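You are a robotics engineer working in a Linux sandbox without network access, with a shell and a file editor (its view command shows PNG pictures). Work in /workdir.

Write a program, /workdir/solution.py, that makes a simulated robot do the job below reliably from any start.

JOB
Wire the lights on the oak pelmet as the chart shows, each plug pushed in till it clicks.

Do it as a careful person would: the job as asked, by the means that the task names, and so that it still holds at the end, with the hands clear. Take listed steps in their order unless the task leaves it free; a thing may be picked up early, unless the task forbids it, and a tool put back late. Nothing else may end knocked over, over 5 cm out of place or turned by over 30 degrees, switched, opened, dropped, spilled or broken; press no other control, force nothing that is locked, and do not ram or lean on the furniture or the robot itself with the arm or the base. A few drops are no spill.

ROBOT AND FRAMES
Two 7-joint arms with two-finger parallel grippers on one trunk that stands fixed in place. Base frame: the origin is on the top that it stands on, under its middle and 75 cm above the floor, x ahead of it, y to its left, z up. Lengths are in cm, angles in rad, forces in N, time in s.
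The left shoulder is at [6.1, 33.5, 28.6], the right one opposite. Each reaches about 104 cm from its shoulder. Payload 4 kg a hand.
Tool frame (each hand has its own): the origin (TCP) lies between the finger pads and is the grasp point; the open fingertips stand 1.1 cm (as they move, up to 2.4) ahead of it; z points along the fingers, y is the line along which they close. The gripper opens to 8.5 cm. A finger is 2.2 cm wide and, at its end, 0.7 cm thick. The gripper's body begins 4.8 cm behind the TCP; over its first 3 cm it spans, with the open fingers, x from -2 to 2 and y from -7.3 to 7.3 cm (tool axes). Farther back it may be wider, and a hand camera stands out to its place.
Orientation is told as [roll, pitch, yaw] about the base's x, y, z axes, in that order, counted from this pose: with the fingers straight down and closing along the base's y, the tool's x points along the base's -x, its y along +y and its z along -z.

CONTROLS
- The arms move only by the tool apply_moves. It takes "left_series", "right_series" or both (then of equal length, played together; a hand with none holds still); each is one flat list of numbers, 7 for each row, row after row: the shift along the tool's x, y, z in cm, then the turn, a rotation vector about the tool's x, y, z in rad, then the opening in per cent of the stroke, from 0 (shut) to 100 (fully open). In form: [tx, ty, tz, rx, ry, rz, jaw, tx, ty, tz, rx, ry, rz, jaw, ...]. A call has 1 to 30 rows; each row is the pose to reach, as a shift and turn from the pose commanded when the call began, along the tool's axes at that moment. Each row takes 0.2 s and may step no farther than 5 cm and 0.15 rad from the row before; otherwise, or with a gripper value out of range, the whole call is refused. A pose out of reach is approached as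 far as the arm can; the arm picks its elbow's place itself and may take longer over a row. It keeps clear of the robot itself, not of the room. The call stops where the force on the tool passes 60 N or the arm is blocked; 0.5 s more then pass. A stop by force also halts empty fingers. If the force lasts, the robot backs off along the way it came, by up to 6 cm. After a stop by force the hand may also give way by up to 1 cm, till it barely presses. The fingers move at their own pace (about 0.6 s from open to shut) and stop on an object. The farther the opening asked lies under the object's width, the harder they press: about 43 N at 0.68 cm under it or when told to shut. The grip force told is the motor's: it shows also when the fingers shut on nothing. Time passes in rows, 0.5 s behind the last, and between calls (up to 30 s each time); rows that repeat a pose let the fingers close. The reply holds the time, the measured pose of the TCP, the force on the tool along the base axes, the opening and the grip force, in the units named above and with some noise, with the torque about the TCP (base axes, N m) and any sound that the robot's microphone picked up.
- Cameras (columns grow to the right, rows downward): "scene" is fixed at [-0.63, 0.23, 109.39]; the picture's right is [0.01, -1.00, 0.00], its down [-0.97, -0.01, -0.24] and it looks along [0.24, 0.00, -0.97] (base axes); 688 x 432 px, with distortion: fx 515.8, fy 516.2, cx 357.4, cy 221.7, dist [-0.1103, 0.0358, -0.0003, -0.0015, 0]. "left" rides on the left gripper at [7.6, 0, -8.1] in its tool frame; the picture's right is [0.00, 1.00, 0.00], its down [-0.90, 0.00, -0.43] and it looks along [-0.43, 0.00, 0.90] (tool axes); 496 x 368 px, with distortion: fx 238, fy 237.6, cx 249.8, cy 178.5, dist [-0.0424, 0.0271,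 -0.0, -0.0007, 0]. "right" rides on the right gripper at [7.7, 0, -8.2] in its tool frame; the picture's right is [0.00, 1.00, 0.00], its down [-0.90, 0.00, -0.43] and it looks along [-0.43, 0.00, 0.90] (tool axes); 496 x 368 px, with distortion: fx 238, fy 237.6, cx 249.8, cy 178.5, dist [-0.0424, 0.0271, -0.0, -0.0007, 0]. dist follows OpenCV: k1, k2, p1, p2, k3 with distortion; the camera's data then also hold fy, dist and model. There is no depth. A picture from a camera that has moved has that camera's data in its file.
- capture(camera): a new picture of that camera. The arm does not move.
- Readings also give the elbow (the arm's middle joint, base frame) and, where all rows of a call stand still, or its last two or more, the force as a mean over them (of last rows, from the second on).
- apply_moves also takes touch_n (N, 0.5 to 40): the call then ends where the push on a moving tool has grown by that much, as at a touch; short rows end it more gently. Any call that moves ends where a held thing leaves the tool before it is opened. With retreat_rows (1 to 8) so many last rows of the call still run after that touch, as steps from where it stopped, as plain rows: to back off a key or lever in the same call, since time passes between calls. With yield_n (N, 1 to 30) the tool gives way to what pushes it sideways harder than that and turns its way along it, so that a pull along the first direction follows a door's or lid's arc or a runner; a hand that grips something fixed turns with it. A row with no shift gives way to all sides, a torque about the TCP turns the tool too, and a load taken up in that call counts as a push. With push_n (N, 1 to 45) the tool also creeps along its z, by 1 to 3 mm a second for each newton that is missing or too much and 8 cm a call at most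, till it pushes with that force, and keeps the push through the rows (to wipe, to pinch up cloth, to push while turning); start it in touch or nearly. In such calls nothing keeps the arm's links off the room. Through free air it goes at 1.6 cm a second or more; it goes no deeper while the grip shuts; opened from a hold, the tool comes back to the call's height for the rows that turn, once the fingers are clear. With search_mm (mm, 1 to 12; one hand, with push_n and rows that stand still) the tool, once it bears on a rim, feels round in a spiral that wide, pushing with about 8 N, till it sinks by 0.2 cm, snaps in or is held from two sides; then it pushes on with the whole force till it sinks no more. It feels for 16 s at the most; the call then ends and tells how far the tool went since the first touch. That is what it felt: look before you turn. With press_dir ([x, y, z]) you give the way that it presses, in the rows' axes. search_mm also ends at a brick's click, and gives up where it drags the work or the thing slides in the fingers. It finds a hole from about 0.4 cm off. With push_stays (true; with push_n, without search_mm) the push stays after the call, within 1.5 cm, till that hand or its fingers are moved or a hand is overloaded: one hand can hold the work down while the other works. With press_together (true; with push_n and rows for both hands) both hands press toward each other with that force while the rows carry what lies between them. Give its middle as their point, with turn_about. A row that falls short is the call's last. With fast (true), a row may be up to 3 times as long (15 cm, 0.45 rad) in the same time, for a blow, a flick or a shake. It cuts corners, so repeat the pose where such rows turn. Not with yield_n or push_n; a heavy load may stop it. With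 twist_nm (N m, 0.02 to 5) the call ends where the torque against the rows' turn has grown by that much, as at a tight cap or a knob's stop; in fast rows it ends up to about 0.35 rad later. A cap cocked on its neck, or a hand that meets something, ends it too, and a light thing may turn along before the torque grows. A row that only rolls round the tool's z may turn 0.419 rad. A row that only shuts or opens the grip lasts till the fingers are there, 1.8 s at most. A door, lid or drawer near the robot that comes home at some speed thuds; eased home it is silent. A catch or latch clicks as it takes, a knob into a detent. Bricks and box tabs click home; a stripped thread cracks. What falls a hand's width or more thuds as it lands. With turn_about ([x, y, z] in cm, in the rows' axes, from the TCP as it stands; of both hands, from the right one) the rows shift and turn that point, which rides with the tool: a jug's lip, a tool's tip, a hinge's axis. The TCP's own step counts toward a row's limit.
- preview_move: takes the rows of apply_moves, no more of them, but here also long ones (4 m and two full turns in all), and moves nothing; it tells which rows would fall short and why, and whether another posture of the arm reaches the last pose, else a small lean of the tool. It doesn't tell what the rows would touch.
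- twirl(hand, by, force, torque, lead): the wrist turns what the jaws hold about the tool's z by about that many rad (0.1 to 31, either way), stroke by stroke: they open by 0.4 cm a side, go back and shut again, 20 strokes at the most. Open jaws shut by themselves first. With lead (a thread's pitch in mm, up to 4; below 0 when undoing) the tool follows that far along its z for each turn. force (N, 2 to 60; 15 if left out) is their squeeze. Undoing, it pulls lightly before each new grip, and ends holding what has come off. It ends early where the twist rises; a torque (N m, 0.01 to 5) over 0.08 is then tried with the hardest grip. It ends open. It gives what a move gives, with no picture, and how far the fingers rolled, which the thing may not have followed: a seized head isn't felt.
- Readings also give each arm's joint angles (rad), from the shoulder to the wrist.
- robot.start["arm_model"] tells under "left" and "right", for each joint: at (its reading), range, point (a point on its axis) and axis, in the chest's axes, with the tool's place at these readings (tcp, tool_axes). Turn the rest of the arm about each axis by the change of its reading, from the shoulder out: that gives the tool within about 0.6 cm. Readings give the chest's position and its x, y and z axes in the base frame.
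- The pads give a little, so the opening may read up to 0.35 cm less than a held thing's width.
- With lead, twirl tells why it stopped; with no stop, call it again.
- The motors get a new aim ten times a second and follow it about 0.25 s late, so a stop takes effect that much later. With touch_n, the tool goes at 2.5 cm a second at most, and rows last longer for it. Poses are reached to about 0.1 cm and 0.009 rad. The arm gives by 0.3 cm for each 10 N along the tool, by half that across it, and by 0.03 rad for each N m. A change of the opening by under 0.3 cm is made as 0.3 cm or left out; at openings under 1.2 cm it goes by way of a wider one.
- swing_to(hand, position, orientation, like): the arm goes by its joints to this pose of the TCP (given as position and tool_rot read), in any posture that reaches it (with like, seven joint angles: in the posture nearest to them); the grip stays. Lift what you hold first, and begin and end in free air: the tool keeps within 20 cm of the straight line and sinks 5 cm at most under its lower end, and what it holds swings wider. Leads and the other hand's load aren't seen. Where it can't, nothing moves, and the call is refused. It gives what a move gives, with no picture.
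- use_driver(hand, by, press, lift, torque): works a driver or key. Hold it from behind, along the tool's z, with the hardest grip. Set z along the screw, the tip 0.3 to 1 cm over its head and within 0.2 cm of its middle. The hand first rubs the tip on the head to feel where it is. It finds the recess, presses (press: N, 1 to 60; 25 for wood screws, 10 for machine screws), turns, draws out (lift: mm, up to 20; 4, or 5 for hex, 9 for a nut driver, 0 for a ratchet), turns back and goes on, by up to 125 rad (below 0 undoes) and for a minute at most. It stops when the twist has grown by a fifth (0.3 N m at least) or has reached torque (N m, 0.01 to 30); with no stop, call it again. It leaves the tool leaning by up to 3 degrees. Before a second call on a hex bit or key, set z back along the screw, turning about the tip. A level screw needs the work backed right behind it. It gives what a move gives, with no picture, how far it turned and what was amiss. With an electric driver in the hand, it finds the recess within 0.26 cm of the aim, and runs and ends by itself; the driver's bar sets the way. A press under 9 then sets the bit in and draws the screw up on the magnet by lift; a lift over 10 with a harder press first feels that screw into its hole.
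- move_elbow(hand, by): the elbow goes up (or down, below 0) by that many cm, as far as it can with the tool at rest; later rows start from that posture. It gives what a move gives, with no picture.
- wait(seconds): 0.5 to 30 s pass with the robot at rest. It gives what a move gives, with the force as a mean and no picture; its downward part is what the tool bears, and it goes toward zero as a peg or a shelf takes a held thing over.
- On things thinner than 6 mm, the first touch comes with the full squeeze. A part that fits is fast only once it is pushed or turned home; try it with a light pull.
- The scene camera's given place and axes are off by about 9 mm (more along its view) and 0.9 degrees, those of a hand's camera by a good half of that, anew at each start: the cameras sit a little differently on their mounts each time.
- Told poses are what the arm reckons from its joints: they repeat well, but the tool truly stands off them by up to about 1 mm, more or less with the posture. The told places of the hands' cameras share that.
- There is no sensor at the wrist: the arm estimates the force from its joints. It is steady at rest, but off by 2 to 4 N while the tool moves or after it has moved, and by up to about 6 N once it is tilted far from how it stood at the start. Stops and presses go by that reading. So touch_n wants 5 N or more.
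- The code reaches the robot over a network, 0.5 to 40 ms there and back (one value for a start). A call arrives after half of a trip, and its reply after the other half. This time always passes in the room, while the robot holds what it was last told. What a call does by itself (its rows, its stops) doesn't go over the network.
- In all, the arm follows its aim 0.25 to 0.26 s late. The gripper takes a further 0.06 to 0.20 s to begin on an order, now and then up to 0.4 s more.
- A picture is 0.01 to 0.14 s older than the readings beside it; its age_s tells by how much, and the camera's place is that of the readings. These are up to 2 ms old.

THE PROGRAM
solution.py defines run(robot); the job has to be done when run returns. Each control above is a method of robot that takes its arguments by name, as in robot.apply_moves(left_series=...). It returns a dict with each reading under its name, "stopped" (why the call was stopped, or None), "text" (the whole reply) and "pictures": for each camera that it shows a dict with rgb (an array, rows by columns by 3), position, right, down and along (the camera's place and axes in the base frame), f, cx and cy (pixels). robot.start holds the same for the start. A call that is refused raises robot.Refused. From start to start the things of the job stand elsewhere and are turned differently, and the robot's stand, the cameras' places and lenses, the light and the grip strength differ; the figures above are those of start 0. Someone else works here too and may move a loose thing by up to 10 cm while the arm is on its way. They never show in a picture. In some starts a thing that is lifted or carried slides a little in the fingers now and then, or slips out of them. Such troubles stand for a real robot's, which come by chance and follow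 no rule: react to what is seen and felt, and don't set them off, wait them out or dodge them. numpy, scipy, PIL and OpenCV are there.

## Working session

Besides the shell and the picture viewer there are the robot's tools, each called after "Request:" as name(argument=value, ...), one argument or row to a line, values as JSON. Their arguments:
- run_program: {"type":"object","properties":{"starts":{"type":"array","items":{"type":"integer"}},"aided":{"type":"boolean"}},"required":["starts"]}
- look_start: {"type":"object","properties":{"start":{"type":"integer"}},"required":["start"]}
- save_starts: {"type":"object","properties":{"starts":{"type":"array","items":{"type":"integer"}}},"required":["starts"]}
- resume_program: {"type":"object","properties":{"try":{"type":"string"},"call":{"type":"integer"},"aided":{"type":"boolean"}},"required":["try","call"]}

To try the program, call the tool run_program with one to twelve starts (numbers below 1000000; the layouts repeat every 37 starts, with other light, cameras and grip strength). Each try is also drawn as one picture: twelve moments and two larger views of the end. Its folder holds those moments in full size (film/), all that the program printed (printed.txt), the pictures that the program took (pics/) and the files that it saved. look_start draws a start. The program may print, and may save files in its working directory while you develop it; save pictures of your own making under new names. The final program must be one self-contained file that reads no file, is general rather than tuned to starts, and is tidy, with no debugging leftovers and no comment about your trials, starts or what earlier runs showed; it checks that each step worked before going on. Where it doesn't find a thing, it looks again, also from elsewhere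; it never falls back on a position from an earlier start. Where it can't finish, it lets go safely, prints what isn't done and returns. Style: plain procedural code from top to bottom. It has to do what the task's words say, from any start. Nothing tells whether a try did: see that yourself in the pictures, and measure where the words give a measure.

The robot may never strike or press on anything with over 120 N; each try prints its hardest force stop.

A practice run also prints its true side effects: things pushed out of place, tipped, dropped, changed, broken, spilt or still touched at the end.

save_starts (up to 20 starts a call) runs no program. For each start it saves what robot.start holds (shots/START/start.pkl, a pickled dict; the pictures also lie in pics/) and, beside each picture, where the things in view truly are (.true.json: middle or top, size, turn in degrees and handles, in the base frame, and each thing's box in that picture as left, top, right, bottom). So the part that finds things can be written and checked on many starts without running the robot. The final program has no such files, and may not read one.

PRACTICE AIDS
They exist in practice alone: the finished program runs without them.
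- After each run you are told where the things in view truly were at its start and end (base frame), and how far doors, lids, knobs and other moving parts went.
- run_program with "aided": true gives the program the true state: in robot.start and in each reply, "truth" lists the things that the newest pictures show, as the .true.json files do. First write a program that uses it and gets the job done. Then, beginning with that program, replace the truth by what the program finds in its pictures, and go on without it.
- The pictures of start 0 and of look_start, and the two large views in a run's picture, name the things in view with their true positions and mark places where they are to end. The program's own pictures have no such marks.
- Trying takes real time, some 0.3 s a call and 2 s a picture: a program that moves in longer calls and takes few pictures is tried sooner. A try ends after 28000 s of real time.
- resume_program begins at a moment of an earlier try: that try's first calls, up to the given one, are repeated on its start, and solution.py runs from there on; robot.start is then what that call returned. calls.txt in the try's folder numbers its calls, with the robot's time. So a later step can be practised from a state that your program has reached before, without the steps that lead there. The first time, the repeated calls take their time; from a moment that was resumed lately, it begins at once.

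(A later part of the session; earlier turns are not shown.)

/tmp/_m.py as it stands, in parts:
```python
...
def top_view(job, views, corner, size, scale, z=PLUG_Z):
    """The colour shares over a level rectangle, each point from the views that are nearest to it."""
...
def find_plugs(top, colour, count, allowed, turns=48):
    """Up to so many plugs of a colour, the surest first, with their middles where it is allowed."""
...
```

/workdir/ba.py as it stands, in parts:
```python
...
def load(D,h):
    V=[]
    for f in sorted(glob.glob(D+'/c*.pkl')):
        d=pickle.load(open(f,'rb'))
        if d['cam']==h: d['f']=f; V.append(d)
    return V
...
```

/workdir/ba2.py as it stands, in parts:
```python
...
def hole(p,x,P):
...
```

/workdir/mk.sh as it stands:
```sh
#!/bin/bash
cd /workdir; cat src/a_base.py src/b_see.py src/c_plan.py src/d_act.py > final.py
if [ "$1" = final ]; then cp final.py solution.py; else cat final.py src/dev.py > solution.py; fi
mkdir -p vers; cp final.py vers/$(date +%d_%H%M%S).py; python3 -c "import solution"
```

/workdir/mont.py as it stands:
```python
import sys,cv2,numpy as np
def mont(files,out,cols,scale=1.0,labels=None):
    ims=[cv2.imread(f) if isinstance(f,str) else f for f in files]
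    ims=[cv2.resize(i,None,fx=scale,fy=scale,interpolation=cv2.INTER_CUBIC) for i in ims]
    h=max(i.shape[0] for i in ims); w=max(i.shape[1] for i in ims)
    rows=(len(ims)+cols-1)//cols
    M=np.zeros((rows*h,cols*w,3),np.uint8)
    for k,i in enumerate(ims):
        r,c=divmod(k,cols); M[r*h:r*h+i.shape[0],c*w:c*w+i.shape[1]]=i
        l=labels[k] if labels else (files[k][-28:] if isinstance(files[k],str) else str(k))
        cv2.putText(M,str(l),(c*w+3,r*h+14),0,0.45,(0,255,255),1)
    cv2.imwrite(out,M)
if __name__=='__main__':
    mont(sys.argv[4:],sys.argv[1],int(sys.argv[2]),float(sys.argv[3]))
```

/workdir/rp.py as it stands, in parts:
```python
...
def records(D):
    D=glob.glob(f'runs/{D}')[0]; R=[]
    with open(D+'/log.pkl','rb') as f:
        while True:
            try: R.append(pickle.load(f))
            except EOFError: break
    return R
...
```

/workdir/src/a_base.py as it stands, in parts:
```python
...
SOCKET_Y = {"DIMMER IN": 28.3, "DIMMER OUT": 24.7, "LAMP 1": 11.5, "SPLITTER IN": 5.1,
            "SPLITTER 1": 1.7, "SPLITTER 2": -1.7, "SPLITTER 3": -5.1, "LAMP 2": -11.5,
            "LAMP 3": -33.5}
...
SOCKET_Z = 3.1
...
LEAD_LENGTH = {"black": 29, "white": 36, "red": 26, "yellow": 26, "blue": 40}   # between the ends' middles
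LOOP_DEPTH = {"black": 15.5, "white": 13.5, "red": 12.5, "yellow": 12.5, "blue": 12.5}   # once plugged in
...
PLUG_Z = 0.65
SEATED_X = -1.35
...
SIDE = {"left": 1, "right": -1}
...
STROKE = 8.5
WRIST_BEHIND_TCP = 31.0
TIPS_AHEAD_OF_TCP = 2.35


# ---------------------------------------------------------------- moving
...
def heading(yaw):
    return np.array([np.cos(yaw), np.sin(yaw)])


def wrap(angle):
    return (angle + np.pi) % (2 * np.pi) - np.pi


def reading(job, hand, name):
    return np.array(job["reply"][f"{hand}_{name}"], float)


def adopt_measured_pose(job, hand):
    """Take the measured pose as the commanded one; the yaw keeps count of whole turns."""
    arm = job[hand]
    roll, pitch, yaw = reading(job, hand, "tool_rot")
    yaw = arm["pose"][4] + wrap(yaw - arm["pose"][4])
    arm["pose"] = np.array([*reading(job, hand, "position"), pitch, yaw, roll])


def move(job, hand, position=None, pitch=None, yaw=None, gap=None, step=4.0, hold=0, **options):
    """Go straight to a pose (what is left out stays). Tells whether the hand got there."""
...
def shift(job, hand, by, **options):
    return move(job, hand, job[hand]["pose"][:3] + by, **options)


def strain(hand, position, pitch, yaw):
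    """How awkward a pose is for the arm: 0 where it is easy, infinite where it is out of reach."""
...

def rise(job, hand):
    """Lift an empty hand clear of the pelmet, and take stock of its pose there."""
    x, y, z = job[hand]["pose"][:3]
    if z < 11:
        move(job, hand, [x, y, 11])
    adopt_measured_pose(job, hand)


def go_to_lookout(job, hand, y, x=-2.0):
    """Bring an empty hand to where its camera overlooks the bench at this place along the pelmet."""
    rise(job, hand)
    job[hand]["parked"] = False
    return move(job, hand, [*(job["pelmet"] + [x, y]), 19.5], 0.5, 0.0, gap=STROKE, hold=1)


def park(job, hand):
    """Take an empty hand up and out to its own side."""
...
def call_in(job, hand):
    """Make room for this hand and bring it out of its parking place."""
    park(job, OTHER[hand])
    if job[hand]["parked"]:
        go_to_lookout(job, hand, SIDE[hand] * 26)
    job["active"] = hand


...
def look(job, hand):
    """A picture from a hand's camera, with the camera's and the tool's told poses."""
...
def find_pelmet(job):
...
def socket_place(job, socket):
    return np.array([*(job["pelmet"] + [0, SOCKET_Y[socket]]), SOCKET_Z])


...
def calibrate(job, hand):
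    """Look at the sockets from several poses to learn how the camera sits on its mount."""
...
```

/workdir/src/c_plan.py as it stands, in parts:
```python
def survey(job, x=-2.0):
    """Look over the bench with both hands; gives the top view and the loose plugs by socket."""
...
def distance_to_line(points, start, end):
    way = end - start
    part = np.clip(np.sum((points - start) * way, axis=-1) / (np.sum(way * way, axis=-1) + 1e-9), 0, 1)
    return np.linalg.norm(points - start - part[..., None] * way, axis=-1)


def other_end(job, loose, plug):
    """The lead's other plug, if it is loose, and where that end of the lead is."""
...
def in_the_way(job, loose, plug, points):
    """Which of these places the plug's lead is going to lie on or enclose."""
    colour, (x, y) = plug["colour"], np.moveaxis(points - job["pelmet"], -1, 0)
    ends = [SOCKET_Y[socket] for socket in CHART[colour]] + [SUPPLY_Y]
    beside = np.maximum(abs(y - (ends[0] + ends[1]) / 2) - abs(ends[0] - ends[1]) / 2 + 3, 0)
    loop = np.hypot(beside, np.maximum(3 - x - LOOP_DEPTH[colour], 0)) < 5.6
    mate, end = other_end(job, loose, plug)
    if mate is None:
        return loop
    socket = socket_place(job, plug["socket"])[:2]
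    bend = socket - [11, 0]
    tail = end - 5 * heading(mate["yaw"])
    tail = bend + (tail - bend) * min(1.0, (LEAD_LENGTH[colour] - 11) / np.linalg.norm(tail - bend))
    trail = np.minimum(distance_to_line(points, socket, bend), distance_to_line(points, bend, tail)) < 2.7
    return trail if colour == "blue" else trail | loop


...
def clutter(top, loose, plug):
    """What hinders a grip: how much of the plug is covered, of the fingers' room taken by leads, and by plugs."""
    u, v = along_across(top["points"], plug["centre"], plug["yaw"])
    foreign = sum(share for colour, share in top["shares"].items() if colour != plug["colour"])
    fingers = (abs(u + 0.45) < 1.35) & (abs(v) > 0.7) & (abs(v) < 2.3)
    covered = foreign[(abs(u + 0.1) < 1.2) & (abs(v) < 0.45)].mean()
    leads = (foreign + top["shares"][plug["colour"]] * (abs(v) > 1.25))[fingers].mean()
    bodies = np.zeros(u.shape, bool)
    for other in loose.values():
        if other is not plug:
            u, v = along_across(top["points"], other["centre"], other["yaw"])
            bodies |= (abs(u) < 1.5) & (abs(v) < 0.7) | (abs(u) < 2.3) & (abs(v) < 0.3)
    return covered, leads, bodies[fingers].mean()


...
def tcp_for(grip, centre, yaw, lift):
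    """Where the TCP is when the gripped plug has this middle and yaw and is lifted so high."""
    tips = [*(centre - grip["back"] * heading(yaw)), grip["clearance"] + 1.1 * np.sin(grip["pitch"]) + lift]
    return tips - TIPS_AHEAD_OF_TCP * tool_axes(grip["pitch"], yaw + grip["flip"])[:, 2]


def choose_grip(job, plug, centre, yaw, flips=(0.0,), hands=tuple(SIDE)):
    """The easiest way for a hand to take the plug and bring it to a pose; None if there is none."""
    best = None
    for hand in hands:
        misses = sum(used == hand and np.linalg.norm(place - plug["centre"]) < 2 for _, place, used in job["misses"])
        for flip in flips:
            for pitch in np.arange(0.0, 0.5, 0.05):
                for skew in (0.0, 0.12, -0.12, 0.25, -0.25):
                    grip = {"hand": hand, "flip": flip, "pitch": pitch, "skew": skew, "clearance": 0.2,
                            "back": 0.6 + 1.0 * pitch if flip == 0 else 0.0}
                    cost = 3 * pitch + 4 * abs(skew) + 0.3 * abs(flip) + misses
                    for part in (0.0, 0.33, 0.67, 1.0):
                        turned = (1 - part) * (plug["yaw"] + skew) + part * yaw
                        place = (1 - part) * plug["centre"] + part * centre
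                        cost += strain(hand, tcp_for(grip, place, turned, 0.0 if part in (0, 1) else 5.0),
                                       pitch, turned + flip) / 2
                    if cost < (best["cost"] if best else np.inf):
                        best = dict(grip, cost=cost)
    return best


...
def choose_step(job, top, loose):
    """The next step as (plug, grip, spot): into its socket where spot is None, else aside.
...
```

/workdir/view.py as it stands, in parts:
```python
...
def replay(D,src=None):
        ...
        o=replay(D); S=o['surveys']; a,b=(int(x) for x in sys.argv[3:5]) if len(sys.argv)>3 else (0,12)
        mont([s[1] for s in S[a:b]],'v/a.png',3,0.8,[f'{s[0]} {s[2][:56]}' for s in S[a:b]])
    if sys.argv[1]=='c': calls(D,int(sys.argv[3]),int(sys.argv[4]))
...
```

```bash
cd /workdir; python3 - <<'E'
import pickle,numpy as np
for s in range(40):
    d=pickle.load(open(f'shots/{s}/start.pkl','rb'))
    print(s,*[f"{d[h+'_joint angles'][2]:.1f}/{d[h+'_joint angles'][6]:.1f}" for h in ('left','right')],end=' | ')
print()
print(np.ptp([pickle.load(open(f'shots/{s}/start.pkl','rb'))['right_position'] for s in range(40)],axis=0))
for s in (3,19): 
    d=pickle.load(open(f'shots/{s}/start.pkl','rb')); print([(d[h+'_position'],d[h+'_tool_rot'],d[h+'_joint angles']) for h in ('left','right')])
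E
cat runs/010_start19/calls.txt | head -3
```

```text
0 -0.5/2.6 -0.8/2.5 | 1 -1.3/2.5 -1.0/2.5 | 2 -1.7/2.3 -0.7/2.5 | 3 -0.5/2.4 1.3/2.3 | 4 -0.7/2.9 -0.7/2.5 | 5 -1.2/2.5 -0.8/2.5 | 6 0.6/-2.7 -0.0/2.4 | 7 -1.1/2.3 -1.3/2.4 | 8 -1.5/2.3 -0.8/2.5 | 9 0.7/-2.6 0.0/2.4 | 10 -0.0/2.5 0.9/-2.6 | 11 -0.6/2.4 -0.8/2.5 | 12 -0.9/2.5 -0.7/2.5 | 13 -0.5/2.4 -0.8/2.5 | 14 -0.7/2.6 -0.7/2.5 | 15 -0.5/2.6 -0.6/2.5 | 16 -0.3/2.4 -1.3/2.4 | 17 -0.8/2.7 -0.3/2.4 | 18 -0.6/2.5 -0.8/2.5 | 19 -0.3/2.5 1.3/-2.6 | 20 -0.1/2.4 -0.9/2.5 | 21 1.4/-2.6 -0.2/2.4 | 22 1.2/2.3 -0.1/2.5 | 23 -0.5/2.5 1.3/2.3 | 24 -0.4/2.6 -1.0/2.5 | 25 0.7/-2.4 -0.0/2.4 | 26 1.0/-2.7 -0.5/2.4 | 27 -1.6/2.4 -0.3/2.4 | 28 -0.1/2.5 0.9/-2.4 | 29 -0.3/2.5 1.1/-2.6 | 30 -0.2/2.5 -1.2/2.6 | 31 1.4/2.6 -0.5/2.4 | 32 -0.4/2.5 -1.3/2.5 | 33 -1.1/2.5 -0.8/2.5 | 34 -1.5/2.3 -0.8/2.6 | 35 -0.2/2.4 -1.6/2.4 | 36 -1.3/2.5 -0.8/2.5 | 37 -0.3/2.6 -1.1/2.5 | 38 -0.9/2.6 -0.7/2.5 | 39 -0.7/2.6 -0.3/2.4 | 
[15.02 47.3  10.52]
[([45.02, 9.14, 28.06], [0.0, -0.002, -0.002], [0.204, 0.429, -0.518, 1.459, 0.215, 1.309, 2.405]), ([37.36, -26.78, 35.53], [0.0, 0.0, 0.0], [2.07, -0.518, 1.269, 1.712, 0.492, 1.593, 2.313])]
[([45.32, 7.77, 35.02], [0.0, 0.0, 0.001], [0.358, 0.396, -0.335, 1.244, 0.127, 1.522, 2.464]), ([41.7, -42.2, 35.29], [-0.001, -0.002, 0.0], [0.742, 0.244, 1.276, 1.593, -0.234, 1.478, -2.595])]
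1 1.9 s apply_moves
2 1.9 s capture
3 4.1 s apply_moves
```

```bash
cd /workdir; python3 - <<'E'
from rp import *
for s in (0,5,7,10):
    R=records(f'010_start{s}'); k=0
    for i,(n,kw,out) in enumerate(R):
        if n=='apply_moves' and 'snap' in str(out.get('heard')):
            h='left' if 'left_series' in kw else 'right'
            j=i
            while R[j-1][0]=='apply_moves': j-=1
            xe=R[i+1][2][h+'_position'][0]; k+=1
            if k%2: print(s,out[h+'_finger_force'],*[f"{R[q][2][h+'_position'][0]-out[h+'_position'][0]:.2f}/{-R[q][2][h+'_contact_force'][0]:.0f}" for q in range(j,i+1)])
print(R[i][2].keys())
print(R[i][2]['text'][-400:])
E
```

```text
0 42.9 -0.97/-0 -0.81/2 -0.70/7 -0.54/10 -0.44/14 0.00/13
0 42.9 -1.00/1 -0.84/4 -0.71/8 -0.60/11 -0.51/15 -0.43/19 0.00/18
0 42.6 -0.94/-1 -0.65/3 -0.47/6 -0.32/11 0.00/12
0 42.5 -0.98/-1 -0.76/1 -0.58/6 -0.44/10 -0.33/14 0.00/15
0 42.9 -1.02/0 -0.78/3 -0.60/7 -0.46/12 0.00/11
5 33.6 -1.03/-2 -0.77/1 -0.58/6 -0.47/12 -0.36/16 0.00/17
5 33.9 -0.90/2 -0.79/5 -0.69/9 -0.55/14 -0.47/19 0.00/16
5 34.1 -0.95/-0 -0.75/2 -0.64/6 -0.53/11 -0.42/16 0.00/16
5 33.5 -0.98/-2 -0.80/3 -0.66/7 -0.55/13 -0.50/19 -0.42/24 0.00/23
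5 33.7 -1.65/-0 -1.59/5 -1.57/9 -1.55/15 -1.51/22 -1.49/30 -1.47/34 -1.29/37 0.00/26
7 44.8 -0.88/1 -0.69/4 -0.51/6 -0.40/10 0.00/10
7 44.8 -0.94/2 -0.76/6 -0.64/9 -0.54/13 -0.43/18 0.00/17
7 44.8 -0.91/0 -0.73/4 -0.57/8 -0.44/12 0.00/11
7 44.9 -1.03/-1 -0.80/3 -0.68/8 -0.61/14 -0.57/19 -0.50/24 -0.24/27 -0.23/32 0.00/35
10 39.5 -0.80/1 -0.55/4 -0.34/9 0.00/8
10 39.5 -0.91/0 -0.65/4 -0.50/7 -0.20/8 0.00/12
10 40.3 -0.82/3 -0.59/6 -0.46/10 0.00/10
10 40.2 -0.94/5 -0.75/8 -0.62/12 -0.46/17 -0.15/18 0.00/22
dict_keys(['stopped', 'text', 'time', 'left_position', 'left_tool_rot', 'left_contact_force', 'left_torque', 'left_finger_gap', 'left_finger_force', 'left_joint angles', 'left_elbow', 'right_position', 'right_tool_rot', 'right_contact_force', 'right_torque', 'right_finger_gap', 'right_finger_force', 'right_joint angles', 'right_elbow', "right joints allow a turn about the tool's z of", 'chest position', 'chest axes', 'truth', 'pictures'])
right_contact_force: [-1.4, 0.1, -0.3]
right_torque: [0.01, -0.17, -0.02]
right_finger_gap: 8.51
right_finger_force: 0.2
right_joint angles: [0.122, 0.62, 1.422, 1.922, -0.588, 1.276, -2.428]
right_elbow: [30.89, -31.11, 62.52]
right joints allow a turn about the tool's z of: [1.222, -6.283]
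chest position: [-0.01, 0.03, 28.58]
chest axes: [[1.0, -0.0001, 0.0], [0.0001, 1.0, 0.0], [0.0, 0.0, 1.0]]
```

```bash
cd /workdir; python3 - <<'E'
import re
a=open('src/a_base.py').read()
a=a.replace('''TIPS_AHEAD_OF_TCP = 2.35
''','''TIPS_AHEAD_OF_TCP = 2.35
ELBOW_OUT = [0.0, 0.35, -0.7, 1.5, 0.2, 1.4, 2.6]   # joint angles, alike for the mirrored arms
''')
a=a.replace('''def rise(job, hand):''','''def set_posture(job, hand):
    """Swing an empty hand, high over its own side, into the arm's posture that strain() reckons with."""
    try:
        job["reply"] = job["robot"].swing_to(hand=hand, position=[34.0, 28.0 * SIDE[hand], 30.0],
                                             orientation=[0.0, 0.0, 0.0], like=ELBOW_OUT)
    except job["robot"].Refused:
        return False
    job[hand]["pose"][4] = 0.0
    adopt_measured_pose(job, hand)
    return not job["reply"]["stopped"]


def rise(job, hand):''')
a=a.replace('''def go_to_lookout(job, hand, y, x=-2.0):''','''def go_to_lookout(job, hand, y, x=-2.0, z=19.5):''').replace("[x, y]), 19.5], 0.5","[x, y]), z], 0.5")
open('src/a_base.py','w').write(a)
c=open('src/c_plan.py').read()
c=c.replace('''    loop = np.hypot(beside, np.maximum(3 - x - LOOP_DEPTH[colour], 0)) < 5.6
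''','''    loop = np.hypot(beside, np.maximum(3 - x - LOOP_DEPTH[colour], 0)) < 5.6
    alongside = (x > -9) & (abs(y - SOCKET_Y[plug["socket"]]) < 4.3)
''').replace("        return loop\n","        return alongside | loop\n").replace('''return trail if colour == "blue" else trail | loop''','''return alongside | trail | (loop & (colour != "blue"))''')
c=c.replace('''    for other in loose.values():
        if other is not plug:
            cost += 3 * np.maximum(5 - np.linalg.norm(points - other["centre"], axis=-1), 0)
''','''    for other in loose.values():
        if other is not plug:
            cost += 3 * np.maximum(5 - np.linalg.norm(points - other["centre"], axis=-1), 0)
            cost += 3 * np.maximum(3.5 - distance_to_line(other["centre"], points, points - 10 * heading(yaw)), 0)
''')
c=c.replace("0.3 * abs(flip) + misses","0.3 * abs(flip) + 2 * misses")
open('src/c_plan.py','w').write(c)
E
cat > src/d_act.py <<'E'


# ---------------------------------------------------------------- handling a plug

def carry(job, grip, centre, yaw, lift, **options):
    """Move the hand so that the plug in it, or to be in it, comes to this pose."""
    return move(job, grip["hand"], tcp_for(grip, centre, yaw, lift), grip["pitch"], yaw + grip["flip"], **options)


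def holding(job, hand):
    return 1.15 < reading(job, hand, "finger_gap") < 1.6


def let_go(job, hand):
    move(job, hand, gap=2.3)
    shift(job, hand, [0, 0, 5], step=2.5)


def look_closely(job, plug, grip):
    """Find the plug again in pictures from above its left and its right. Gives their top view, or None."""
    hand, yaw = grip["hand"], plug["yaw"] + grip["skew"]
    ahead = (7.6 * np.cos(grip["pitch"]) - 10.4 * np.sin(grip["pitch"])) * heading(yaw + grip["flip"])
    if job[hand]["pose"][2] > 14:
        carry(job, grip, plug["centre"] + ahead, yaw, 11.0, gap=STROKE)
    views = []
    for aside in (4.5, -4.5):
        carry(job, grip, plug["centre"] + ahead + aside * heading(yaw + np.pi / 2), yaw, 6.5, gap=STROKE, hold=2)
        views.append(look(job, hand))
    tops = [top_view(job, [view], plug["centre"] - 8, (16, 16), 14) for view in views]
    found = []
    for top in tops:
        near = top["seen"] & (np.linalg.norm(top["points"] - plug["centre"], axis=-1) < 3.0)
        found += find_plugs(top, plug["colour"], 1, near, 120)
    if len(found) < 2 or max(abs(wrap(one["yaw"] - plug["yaw"])) for one in found) > 0.8:
        return None
    plug["centre"] = np.mean([one["centre"] for one in found], axis=0)
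    plug["yaw"] += np.mean([wrap(one["yaw"] - plug["yaw"]) for one in found])
    return tops[0]


def pick(job, loose, plug, grip):
    """Look at the plug closely, then grip it. Tells whether the hand holds it."""
    hand = grip["hand"]
    call_in(job, hand)
    top = look_closely(job, plug, grip)
    if top is None:
        print("unseen")
        return False
    yaw = plug["yaw"] + grip["skew"]
    grip["clearance"] = 0.52 if clutter(top, loose, plug)[1] > 0.03 else 0.2
    if not carry(job, grip, plug["centre"], yaw, 4.0, gap=2.4 + 3 * abs(grip["skew"]), hold=3):
        print("unreached")
        return False
    carry(job, grip, plug["centre"], yaw, 0.0, step=0.5, touch_n=8)
    if reading(job, hand, "position")[2] > tcp_for(grip, plug["centre"], yaw, 0.35)[2]:
        shift(job, hand, [0, 0, 4])
        print("high")
        return False
    move(job, hand, gap=0.0)
    if not holding(job, hand):
        print("gap", reading(job, hand, "finger_gap"))
        let_go(job, hand)
        return False
    return True


def bring(job, plug, grip, centre, yaw, lift):
    """Lift the plug and carry it to above a pose, stopping if its lead catches."""
    return (carry(job, grip, plug["centre"], plug["yaw"] + grip["skew"], lift, touch_n=9)
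            and carry(job, grip, centre, yaw, lift, touch_n=9) and holding(job, grip["hand"]))


def lift_across(job, plug, grip, mate, centre):
    """Lift the whole lead off the bench, so that it drags nothing along, and lay it toward the socket."""
    length, side = LEAD_LENGTH[plug["colour"]], plug["side"]
    if not carry(job, grip, plug["centre"], plug["yaw"] + grip["skew"], 8.0, touch_n=9):
        return False
    start = np.array([max(mate["centre"][0] + 1, 27), mate["centre"][1]])
    for place, turn, lift in ((start + [0, 5 * side], 0.0, length - 3), (start + [0, 8 * side], 0.0, length + 4),
                              (centre - [5, 13 * side], 0.8 * side, length + 4),
                              (centre - [5, 12 * side], 0.8 * side, length - 1),
                              (centre - [1, 4 * side], 0.8 * side, 14), (centre, 0.0, 5.5)):
        carry(job, grip, place, turn, lift, step=1.0, hold=2)
        if job["reply"]["stopped"] or not holding(job, grip["hand"]):
            return False
    return True


def lay_down(job, grip):
    """Lower whatever the hand holds onto the bench, clear of the pelmet, and let go."""
    hand = grip["hand"]
    x, y, z, _, yaw, _ = job[hand]["pose"]
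    grounded = tcp_for(grip, np.zeros(2), yaw, 0.05)
    x = min(x, job["pelmet"][0] - 5.5 + grounded[0])
    if holding(job, hand):
        move(job, hand, [x, y, z], touch_n=9)
        move(job, hand, [x, y, grounded[2]], step=0.5, touch_n=6)
    let_go(job, hand)
    return np.array([x, y]) - grounded[:2]


def push_in(job, grip, face):
    """Push the plug along x in short steps. Tells "home" at the click, "off" if the pin is on the face, else "stuck"."""
    hand = grip["hand"]
    x, y, z = job[hand]["pose"][:3]
    seated = tcp_for(grip, np.array([face + SEATED_X, 0.0]), 0.0, 0.0)[0]
    rest = reading(job, hand, "contact_force")[0]
    for depth in np.arange(-0.9, 3.2, 0.4):
        heard, before = len(job["heard"]), x
        moved = move(job, hand, [seated + depth, y, z], step=0.4)
        x, push = reading(job, hand, "position")[0], rest - reading(job, hand, "contact_force")[0]
        if "snap" in job["heard"][heard:] or "click" in job["heard"][heard:]:
            move(job, hand, [x + 0.1, y, z])
            return "home"
        if push > 11 and x < seated - (0.6 if x - before < 0.06 else 0.9):
            return "off"
        if not moved or push > 42 or x > seated + 0.7:
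            break
    return "stuck"


def insert(job, grip, socket):
    """Put the held plug into a socket, feeling a little to each side if the pin misses the hole."""
    for aside, up in ((0, 0), (0, -0.4), (0, 0.4), (0.35, 0), (-0.35, 0)):
        if not carry(job, grip, socket + [-3.2, aside], 0.0, SOCKET_Z - PLUG_Z + up, step=0.5, touch_n=8):
            return False
        if aside == up == 0:
            look(job, grip["hand"])
        start = job[grip["hand"]]["pose"][:3].copy()
        result = push_in(job, grip, socket[0])
        if result == "home":
            return True
        print(result)
        move(job, grip["hand"], start, step=0.6)
        if result == "stuck":
            return False
    return False


def wire(job, loose, plug, grip):
    """Take a plug to its socket and push it home. One that sits askew is laid down and gripped anew."""
    hand, socket = grip["hand"], socket_place(job, plug["socket"])[:2]
    mate, end = other_end(job, loose, plug)
    dragged = mate and np.linalg.norm(socket - [11, 0] - end) > LEAD_LENGTH[plug["colour"]] - 6
    for attempt in range(3):
        if not pick(job, loose, plug, grip):
            return "miss"
        if attempt == 0 and dragged and plug["colour"] == "yellow":
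            there = lift_across(job, plug, grip, mate, socket - [5.5, 0])
        else:
            there = bring(job, plug, grip, socket - [5.5, 0], 0.0, 5.5)
        if not there:
            lay_down(job, grip)
            return "caught"
        if insert(job, grip, socket):
            job["plugged"].add(plug["socket"])
            let_go(job, hand)
            go_to_lookout(job, hand, SOCKET_Y[plug["socket"]], z=12.0)
            look(job, hand)
            return "ok"
        plug["centre"], plug["yaw"] = lay_down(job, grip), 0.0
        grip = choose_grip(job, plug, socket - [3, 0], 0.0, hands=(hand,)) or grip
    return "fail"


def run(robot):
    job = {"robot": robot, "reply": robot.start, "heard": "", "plugged": set(), "misses": [], "asides": []}
    for hand in SIDE:
        job[hand] = {"pose": np.zeros(6), "gap": STROKE, "parked": False, "mount": np.zeros(6)}
        adopt_measured_pose(job, hand)
    for hand in [hand for hand in SIDE if not set_posture(job, hand)]:
        print("swing", hand, set_posture(job, hand))
    if not (find_pelmet(job) and calibrate(job, "right") and calibrate(job, "left")):
        print("Not done: the pelmet's sockets were not found, so nothing is wired.")
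        return
    for _ in range(20):
        top, loose = survey(job)
        step = choose_step(job, top, loose)
        if step is None or len(job["misses"]) > 5:
            break
        plug, grip, spot = step
        socket = plug["socket"]
        if not spot:
            result = wire(job, loose, plug, grip)
        elif pick(job, loose, plug, grip):
            job["asides"].append(socket)
            result = "aside" + "!" * (not bring(job, plug, grip, *spot, 2.0))
            lay_down(job, grip)
        else:
            result = "miss"
        if result in ("miss", "caught", "fail"):
            job["misses"].append((plug["colour"], plug["centre"], grip["hand"]))
        print(socket[0] + socket.split()[1], grip["hand"][0], result.replace("ok", ""))
    for hand in SIDE:
        park(job, hand)
    print("left:", set(SOCKET_Y) - job["plugged"], "pop" * job["heard"].count("pop"))
E
./mk.sh
```

```text
(no output)
```

Request:
run_program(
  starts=[10,19,3,21,23,30],
  aided=true,
)

```text
start 10: the program ran to its end; ended at 463 s after 327 calls; force stops 0; side effects: none; picture: runs/011_start10/film.png
truly, at the start (base frame, cm): black lead middle [28.6, 26.6, 0.7]; black plug middle [30.7, 21.5, 0.7], turned -93.0 degrees; red lead middle [24.1, 10.1, 0.3]; red plug middle [31.7, 14.5, 0.7], turned -87.0 degrees; red plug middle [32.1, 6.5, 0.7], turned -87.0 degrees; white lead middle [10.9, -7.9, 0.3]; white plug middle [19.2, 0.3, 0.7], turned -86.0 degrees; white plug middle [20.3, -14.7, 0.7], turned -86.0 degrees; blue lead middle [23.7, -31.7, 0.3]; blue plug middle [33.8, -24.1, 0.7], turned -95.0 degrees; blue plug middle [32.2, -41.1, 0.7], turned -95.0 degrees; yellow lead middle [25.0, -34.6, 0.3]; yellow plug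 middle [31.1, -28.3, 0.7], turned -72.0 degrees; yellow plug middle [33.6, -35.9, 0.7], turned -72.0 degrees; note clip middle [42.6, -50.0, 3.4], turned -90.0 degrees; note clip middle [42.6, -55.0, 3.4], turned -90.0 degrees
truly, at the end (base frame, cm): black lead middle [31.3, 23.7, 1.5]; black plug middle [38.1, 19.3, 3.1], turned -90.0 degrees; red lead middle [30.5, -2.4, 1.8]; red plug middle [38.1, 2.5, 3.0], turned -90.0 degrees; red plug middle [38.1, -7.3, 3.1], turned -90.0 degrees; white lead middle [30.1, 5.9, 1.8]; white plug middle [38.1, 15.7, 3.1], turned -90.0 degrees; white plug middle [38.1, -3.9, 3.1], turned -90.0 degrees; blue lead middle [31.8, -28.3, 1.8]; blue plug middle [38.1, -14.1, 3.1], turned -90.0 degrees; blue plug middle [38.1, -42.5, 3.1], turned -90.0 degrees; yellow lead middle [30.7, -15.6, 1.6]; yellow plug middle [38.1, -10.7, 3.1], turned -90.0 degrees; yellow plug middle [38.1, -20.5, 3.1], turned -90.0 degrees; coin cup middle [32.1, -58.7, 2.7], turned -92.0 degrees; coin cup middle [23.5, -58.7, 2.7], turned -87.0 degrees
DIN l; S1 r; L1 l; DOUT l; SIN r; S3 r; S2 r; L2 l; L3 r; left: set()

start 19: the program ran to its end; ended at 600 s after 434 calls; force stops 0; side effects: none; picture: runs/011_start19/film.png
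truly, at the start (base frame, cm): black lead middle [29.7, 23.2, 0.7]; black plug middle [33.8, 16.6, 0.7], turned -92.0 degrees; red lead middle [18.6, 1.4, 0.4]; red plug middle [25.8, 6.4, 0.7], turned -82.0 degrees; red plug middle [26.8, -1.6, 0.7], turned -83.0 degrees; white lead middle [24.3, -4.5, 0.3]; white plug middle [33.1, 3.0, 0.7], turned -90.0 degrees; white plug middle [33.1, -12.0, 0.7], turned -90.0 degrees; blue lead middle [20.7, -22.1, 0.3]; blue plug middle [31.6, -15.7, 0.7], turned -102.0 degrees; blue plug middle [28.2, -32.4, 0.7], turned -102.0 degrees; yellow lead middle [20.5, -41.8, 0.3]; yellow plug middle [27.7, -36.8, 0.7], turned -83.0 degrees; yellow plug middle [28.7, -44.8, 0.7], turned -83.0 degrees; note clip middle [42.6, -50.0, 3.4], turned -90.0 degrees; note clip middle [42.6, -55.0, 3.4], turned -90.0 degrees
truly, at the end (base frame, cm): black lead middle [31.3, 23.7, 1.5]; black plug middle [38.1, 19.3, 3.1], turned -90.0 degrees; red lead middle [30.5, 0.1, 1.5]; red plug middle [38.1, 2.5, 3.1], turned -90.0 degrees; red plug middle [37.3, -6.5, 0.7], turned -124.0 degrees; white lead middle [30.1, 5.5, 1.7]; white plug middle [38.1, 15.7, 3.1], turned -90.0 degrees; white plug middle [38.0, -3.9, 3.0], turned -90.0 degrees; blue lead middle [31.8, -28.3, 1.8]; blue plug middle [38.1, -14.1, 3.1], turned -89.0 degrees; blue plug middle [38.1, -42.5, 3.1], turned -90.0 degrees; yellow lead middle [30.7, -15.6, 1.5]; yellow plug middle [38.1, -10.7, 3.0], turned -90.0 degrees; yellow plug middle [38.1, -20.5, 3.1], turned -90.0 degrees; coin cup middle [32.1, -58.7, 2.7], turned -92.0 degrees; coin cup middle [23.5, -58.7, 2.7], turned -87.0 degrees
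DIN l; DOUT l aside; S1 r; L1 l; DOUT l; high; SIN r miss; high; SIN l miss; S3 r; high; SIN r miss; S2 r; L2 l; L3 r; high; SIN l miss; high; SIN r miss; SIN l; left: set() pop

start 3: the program ran to its end; ended at 471 s after 357 calls; force stops 0; side effects: none; picture: runs/011_start3/film.png
truly, at the start (base frame, cm): black lead middle [30.0, 29.8, 0.7]; black plug middle [34.9, 24.6, 0.7], turned -96.0 degrees; red lead middle [24.1, 8.6, 0.3]; red plug middle [32.3, 11.6, 0.7], turned -97.0 degrees; red plug middle [31.3, 3.6, 0.7], turned -97.0 degrees; white lead middle [15.0, -5.3, 0.3]; white plug middle [18.4, 5.8, 0.7], turned -57.0 degrees; white plug middle [26.5, -6.8, 0.7], turned -57.0 degrees; blue lead middle [25.7, -20.3, 0.3]; blue plug middle [35.1, -11.9, 0.7], turned -90.0 degrees; blue plug middle [35.0, -28.9, 0.7], turned -90.0 degrees; yellow lead middle [26.3, -38.6, 0.3]; yellow plug middle [32.8, -32.8, 0.7], turned -76.0 degrees; yellow plug middle [34.8, -40.5, 0.7], turned -76.0 degrees; wiring chart middle [63.1, 24.6, 12.1], turned -92.0 degrees; note clip middle [42.6, -45.0, 3.4], turned -90.0 degrees
truly, at the end (base frame, cm): black lead middle [31.4, 28.4, 1.5]; black plug middle [38.1, 24.3, 3.1], turned -90.0 degrees; red lead middle [30.6, 2.5, 1.9]; red plug middle [38.1, 7.5, 3.1], turned -90.0 degrees; red plug middle [38.1, -2.3, 3.1], turned -89.0 degrees; white lead middle [30.1, 10.8, 1.9]; white plug middle [38.1, 20.7, 3.1], turned -90.0 degrees; white plug middle [38.1, 1.1, 3.1], turned -90.0 degrees; blue lead middle [31.7, -23.3, 1.7]; blue plug middle [38.1, -9.1, 3.1], turned -90.0 degrees; blue plug middle [38.0, -37.5, 3.1], turned -90.0 degrees; yellow lead middle [30.7,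 -10.6, 1.5]; yellow plug middle [38.1, -5.7, 3.1], turned -90.0 degrees; yellow plug middle [38.1, -15.5, 3.1], turned -90.0 degrees; coin cup middle [32.1, -60.9, 2.7], turned -89.0 degrees; coin cup middle [32.1, -53.7, 2.7], turned -92.0 degrees
DIN l; S1 l; L1 l; DOUT l; SIN r; S3 r; off; off; off; S2 r; L2 l; off; off; off; L3 r; left: set()

start 21: the program ran to its end; ended at 575 s after 411 calls; force stops 0; side effects: none; picture: runs/011_start21/film.png
truly, at the start (base frame, cm): black lead middle [24.5, 41.7, 0.7]; black plug middle [28.5, 37.4, 0.7], turned -93.0 degrees; red lead middle [15.1, 25.3, 0.3]; red plug middle [20.6, 32.0, 0.7], turned -67.0 degrees; red plug middle [23.8, 24.7, 0.7], turned -67.0 degrees; white lead middle [15.6, 5.3, 0.3]; white plug middle [17.9, 16.7, 0.7], turned -52.0 degrees; white plug middle [27.2, 5.0, 0.7], turned -52.0 degrees; blue lead middle [11.7, -16.4, 0.3]; blue plug middle [21.4, -8.5, 0.7], turned -93.0 degrees; blue plug middle [20.5, -25.4, 0.7], turned -93.0 degrees; yellow lead middle [20.8, -22.0, 0.3]; yellow plug middle [26.1, -14.6, 0.7], turned -69.0 degrees; yellow plug middle [29.0, -22.1, 0.7], turned -69.0 degrees; wiring chart middle [57.5, 34.5, 12.1], turned -90.0 degrees; sealant gun middle [67.5, -4.0, 12.6], turned 180.0 degrees
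truly, at the end (base frame, cm): black lead middle [26.4, 38.5, 1.4]; black plug middle [33.1, 34.3, 3.1], turned -90.0 degrees; red lead middle [25.5, 12.6, 2.1]; red plug middle [33.1, 17.5, 3.1], turned -90.0 degrees; red plug middle [33.1, 7.7, 3.1], turned -90.0 degrees; white lead middle [25.1, 20.9, 1.6]; white plug middle [33.1, 30.7, 3.1], turned -90.0 degrees; white plug middle [33.0, 11.1, 3.1], turned -90.0 degrees; blue lead middle [26.7, -13.3, 1.8]; blue plug middle [33.1, 0.9, 3.1], turned -90.0 degrees; blue plug middle [33.1, -27.5, 3.1], turned -90.0 degrees; yellow lead middle [25.7, -1.3, 1.7]; yellow plug middle [33.0, 4.3, 3.1], turned -90.0 degrees; yellow plug middle [33.0, -5.5, 3.2], turned -91.0 degrees; brass edge pull middle [35.9, -50.7, 2.3], turned -90.0 degrees; coin cup middle [27.1, -50.9, 2.7], turned -89.0 degrees
L1 r aside!; high; L1 r miss; L1 l aside; DIN l; S1 r aside; DOUT r; SIN l; S1 r; L1 r; S3 l; S2 r; L2 r; L3 l; left: set()

start 23: the program ran to its end; ended at 510 s after 365 calls; force stops 0; side effects: none; picture: runs/011_start23/film.png
truly, at the start (base frame, cm): black lead middle [28.9, 30.0, 0.7]; black plug middle [31.7, 24.3, 0.7], turned -91.0 degrees; red lead middle [18.6, 16.7, 0.3]; red plug middle [25.5, 22.1, 0.7], turned -79.0 degrees; red plug middle [27.0, 14.3, 0.7], turned -79.0 degrees; white lead middle [17.6, -13.6, 0.3]; white plug middle [24.4, -4.2, 0.7], turned -76.0 degrees; white plug middle [27.9, -18.7, 0.7], turned -77.0 degrees; blue lead middle [21.3, -13.5, 0.4]; blue plug middle [34.7, -14.0, 0.7], turned -130.0 degrees; blue plug middle [21.4, -25.8, 1.0], turned -134.0 degrees; yellow lead middle [24.8, -27.0, 0.3]; yellow plug middle [33.5, -26.1,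 0.7], turned -111.0 degrees; yellow plug middle [30.6, -33.5, 0.7], turned -111.0 degrees; wiring chart middle [62.4, 24.3, 12.1], turned -89.0 degrees; note clip middle [42.6, -45.0, 3.4], turned -90.0 degrees
truly, at the end (base frame, cm): black lead middle [31.3, 28.7, 1.5]; black plug middle [38.1, 24.3, 3.1], turned -90.0 degrees; red lead middle [30.6, 2.7, 1.5]; red plug middle [38.1, 7.5, 3.1], turned -90.0 degrees; red plug middle [38.1, -2.3, 3.0], turned -90.0 degrees; white lead middle [34.1, 6.7, 2.9]; white plug middle [38.1, 20.6, 3.1], turned -87.0 degrees; white plug middle [38.0, 1.0, 3.1], turned -85.0 degrees; blue lead middle [34.6, -20.5, 3.0]; blue plug middle [35.7, -2.2, 1.5], turned 87.0 degrees; blue plug middle [38.0, -37.4, 3.1], turned -94.0 degrees; yellow lead middle [30.7, -10.6, 1.5]; yellow plug middle [38.1, -5.7, 3.1], turned -90.0 degrees; yellow plug middle [38.1, -15.5, 3.1], turned -90.0 degrees; coin cup middle [32.1, -60.9, 2.7], turned -89.0 degrees; coin cup middle [32.1, -53.7, 2.7], turned -92.0 degrees
S1 l; L1 l; DIN l; DOUT l; SIN r; off; off; stuck; unseen; S3 r miss; high; S3 r miss; S2 r; L2 l; L3 r; left: {'SPLITTER 3'}

start 30: the program ran to its end; ended at 482 s after 348 calls; force stops 0; side effects: none; picture: runs/011_start30/film.png
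truly, at the start (base frame, cm): black lead middle [24.0, 30.1, 0.7]; black plug middle [27.2, 24.6, 0.7], turned -93.0 degrees; red lead middle [13.3, 18.1, 0.3]; red plug middle [22.0, 18.2, 0.7], turned -117.0 degrees; red plug middle [18.4, 11.0, 0.7], turned -117.0 degrees; white lead middle [16.5, -6.3, 0.3]; white plug middle [27.8, -3.8, 0.7], turned -118.0 degrees; white plug middle [20.8, -17.1, 0.7], turned -118.0 degrees; blue lead middle [20.6, -23.0, 0.3]; blue plug middle [30.0, -19.7, 0.7], turned -103.0 degrees; blue plug middle [26.2, -36.2, 0.7], turned -103.0 degrees; yellow lead middle [21.3, -36.3, 0.3]; yellow plug middle [28.8, -31.8, 0.7], turned -86.0 degrees; yellow plug middle [29.3, -39.8, 0.7], turned -86.0 degrees; upstand sample middle [68.0, -35.0, 12.5], turned 180.0 degrees; note clip middle [37.6, -45.0, 3.4], turned -90.0 degrees
truly, at the end (base frame, cm): black lead middle [26.3, 28.5, 1.5]; black plug middle [33.0, 24.3, 3.1], turned -90.0 degrees; red lead middle [25.6, 2.6, 1.7]; red plug middle [33.1, 7.5, 3.1], turned -90.0 degrees; red plug middle [33.0, -2.3, 3.0], turned -90.0 degrees; white lead middle [25.1, 10.6, 1.7]; white plug middle [33.1, 20.7, 3.1], turned -90.0 degrees; white plug middle [33.1, 1.1, 3.1], turned -90.0 degrees; blue lead middle [26.8, -22.7, 1.7]; blue plug middle [33.0, -9.1, 3.1], turned -89.0 degrees; blue plug middle [33.1, -37.5, 3.0], turned -90.0 degrees; yellow lead middle [25.7, -10.5, 1.5]; yellow plug middle [33.1, -5.7, 3.1], turned -90.0 degrees; yellow plug middle [33.1, -15.5, 3.1], turned -90.0 degrees; note clip middle [37.6, -55.0, 3.4], turned -90.0 degrees; brass edge pull middle [35.9, -60.7, 2.3], turned -90.0 degrees
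DIN l; DOUT l aside; S1 r; L1 l; DOUT l; SIN r; S3 r; S2 r; L2 l; L3 r; left: set()
```

```bash
cd /workdir; python3 - <<'E'
from view import *
S=[]
for D,I in (('011_start23',(0,3,4,5,6,7)),('011_start19',(1,2,3,4,5,10)),('011_start21',(0,1,2,3,4,5))):
    o=replay(D)['surveys']; S+=[o[i] for i in I]
mont([s[1] for s in S],'v/a.png',3,0.8,[f'{s[0]} {s[2][:56]}' for s in S])
E
```

```text
(no output)
```

View /workdir/v/a.png

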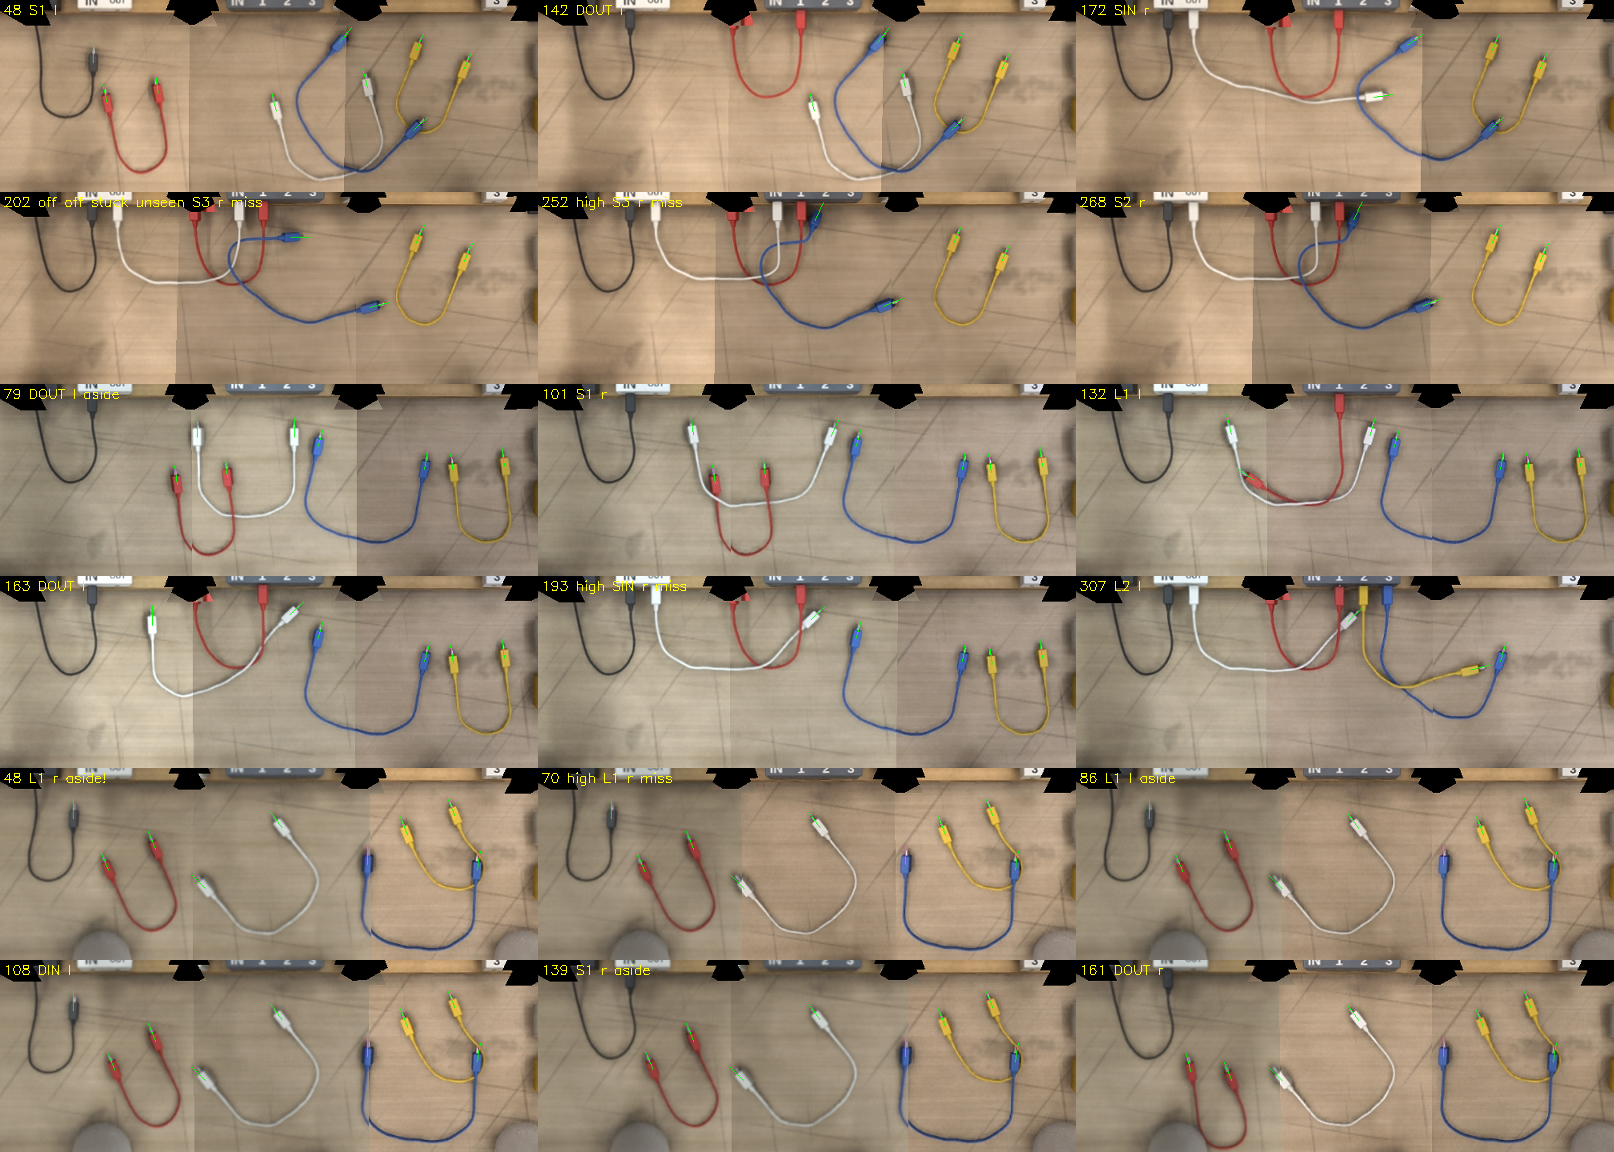

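```bash
cd /workdir; python3 view.py c 011_start21 54 60 | cut -c1-130; python3 view.py c 011_start21 76 80 | cut -c1-130; python3 - <<'E'
from view import *
o=replay('011_start3'); print([e for e in o['ev'] if e[0]>200])
E
python3 view.py c 011_start3 234 268 yel | cut -c1-130
```

```text
54 cap right []
55 r [20.12, 31.68, 6.62] [0.0, -0.01, 0.42] F [2, 0, 0] 2.4
56 r [20.14, 31.78, 2.6] [0.0, -0.01, 0.42] F [2, 0, 1] 2.4
57 r [20.14, 31.77, 2.56] [0.0, -0.01, 0.42] F [2, -1, 1] 1.4
58 r [20.15, 31.74, 4.7] [0.0, -0.01, 0.42] F [0, -1, 0] 1.4
59 r [20.0, 31.63, 4.64] [0.0, -0.01, 0.42] F [1, -1, 0] 1.4 right hand out of reach, approached as far as the arm can: row 1 (row
76 cap right []
77 r [19.97, 31.99, 6.52] [0.0, 0.0, 0.44] F [1, -1, 1] 2.4
78 r [19.95, 32.02, 6.04] [0.0, 0.0, 0.44] F [1, -1, 1] 2.4 right hand out of reach, approached as far as the arm can: row 2 (row 
79 r [19.95, 31.97, 6.62] [0.0, 0.0, 0.44] F [0, 0, 0] 2.4 right hand out of reach, approached as far as the arm can: row 1 (row 1
[(225, 'S3 r '), (251, 'off'), (255, 'off'), (259, 'off'), (272, 'S2 r '), (304, 'L2 l '), (326, 'off'), (331, 'off'), (336, 'off'), (349, 'L3 r '), (357, 'left: set() ')]
234 r [38.19, -26.82, 9.07] [-0.0, 0.0, 0.25] F [1, 0, 1] 8.53
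235 cap right [('yel', [32.8, -32.8, 0.7], 14.0, 90), ('yel', [34.8, -40.5, 0.7], 14.0, 90)]
236 r [40.52, -35.6, 9.09] [-0.0, 0.0, 0.25] F [-1, 1, 1] 8.53
237 cap right [('yel', [32.8, -32.8, 0.7], 14.0, 90), ('yel', [34.8, -40.5, 0.7], 14.0, 90)]
238 r [32.06, -33.06, 6.57] [-0.0, 0.0, 0.23] F [1, 0, 2] 2.44
239 r [32.06, -33.02, 2.62] [-0.0, 0.0, 0.23] F [-1, 0, 2] 2.44
240 r [32.06, -33.02, 2.63] [-0.0, 0.0, 0.23] F [-1, 0, 2] 1.4
241 r [32.14, -33.02, 10.62] [-0.0, 0.0, 0.23] F [-1, -1, 0] 1.4
242 r [34.97, -35.72, 25.6] [0.0, 0.0, -0.0] F [0, 0, -1] 1.4
243 r [34.99, -32.66, 32.56] [0.0, 0.0, -0.0] F [1, -1, -2] 1.4
244 r [28.52, -19.33, 32.55] [0.0, 0.0, 0.79] F [0, -2, -1] 1.4
245 r [28.5, -18.28, 27.57] [0.0, 0.0, 0.79] F [-1, 1, 2] 1.4
246 r [32.51, -10.33, 16.51] [0.0, 0.0, 0.79] F [0, -1, 0] 1.4
247 r [33.33, -5.91, 7.94] [-0.0, 0.0, -0.0] F [1, -1, 2] 1.4
248 r [35.64, -5.95, 4.94] [-0.0, 0.0, -0.0] F [-1, -1, 2] 1.4
249 cap right [('yel', [36.5, -6.0, 3.0], 0.0, 90), ('yel', [26.7, -23.1, 0.7], -71.0, 89)]
250 r [36.39, -5.96, 4.94] [-0.0, 0.01, -0.0] F [-6, -1, 2] 1.4
251 r [36.4, -5.95, 4.95] [-0.01, 0.01, -0.0] F [-12, -1, 4] 1.4
252 r [35.67, -6.01, 4.94] [-0.0, 0.0, -0.0] F [1, -1, -1] 1.4
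253 r [35.69, -5.96, 4.54] [-0.0, 0.0, -0.0] F [0, 0, 0] 1.4
254 r [36.38, -5.99, 4.55] [-0.0, 0.01, -0.0] F [-5, 0, 0] 1.4
255 r [36.4, -5.98, 4.51] [-0.01, 0.02, -0.0] F [-12, -1, 3] 1.4
256 r [35.68, -5.98, 4.6] [-0.0, 0.0, -0.0] F [1, 0, 0] 1.4
257 r [35.66, -5.99, 5.35] [-0.0, 0.0, -0.0] F [0, -1, -1] 1.4
258 r [36.37, -5.95, 5.37] [-0.0, 0.01, -0.0] F [-5, 0, 0] 1.4
259 r [36.39, -5.96, 5.39] [-0.0, 0.02, -0.0] F [-12, 1, 2] 1.4
260 r [35.67, -6.01, 5.36] [-0.0, 0.0, -0.0] F [1, 1, 0] 1.4
261 r [35.59, -5.65, 4.96] [-0.0, 0.0, -0.0] F [1, -1, 1] 1.4
262 r [36.49, -5.66, 5.04] [-0.0, 0.0, -0.01] F [-5, -2, 3] 1.4
263 r [36.64, -5.67, 5.06] [-0.0, 0.01, -0.0] F [-10, -2, 5] 1.4
264 r [36.77, -5.67, 5.08] [-0.01, 0.01, -0.0] F [-13, -2, 6] 1.4
265 r [36.92, -5.69, 5.08] [-0.01, 0.02, -0.0] F [-19, -3, 7] 1.4
266 r [37.38, -5.68, 5.08] [-0.01, 0.02, -0.0] F [-17, -3, 7] 1.4 heard: snap
267 r [37.36, -5.68, 5.05] [-0.0, 0.01, -0.0] F [-4, -1, 3] 1.4
```

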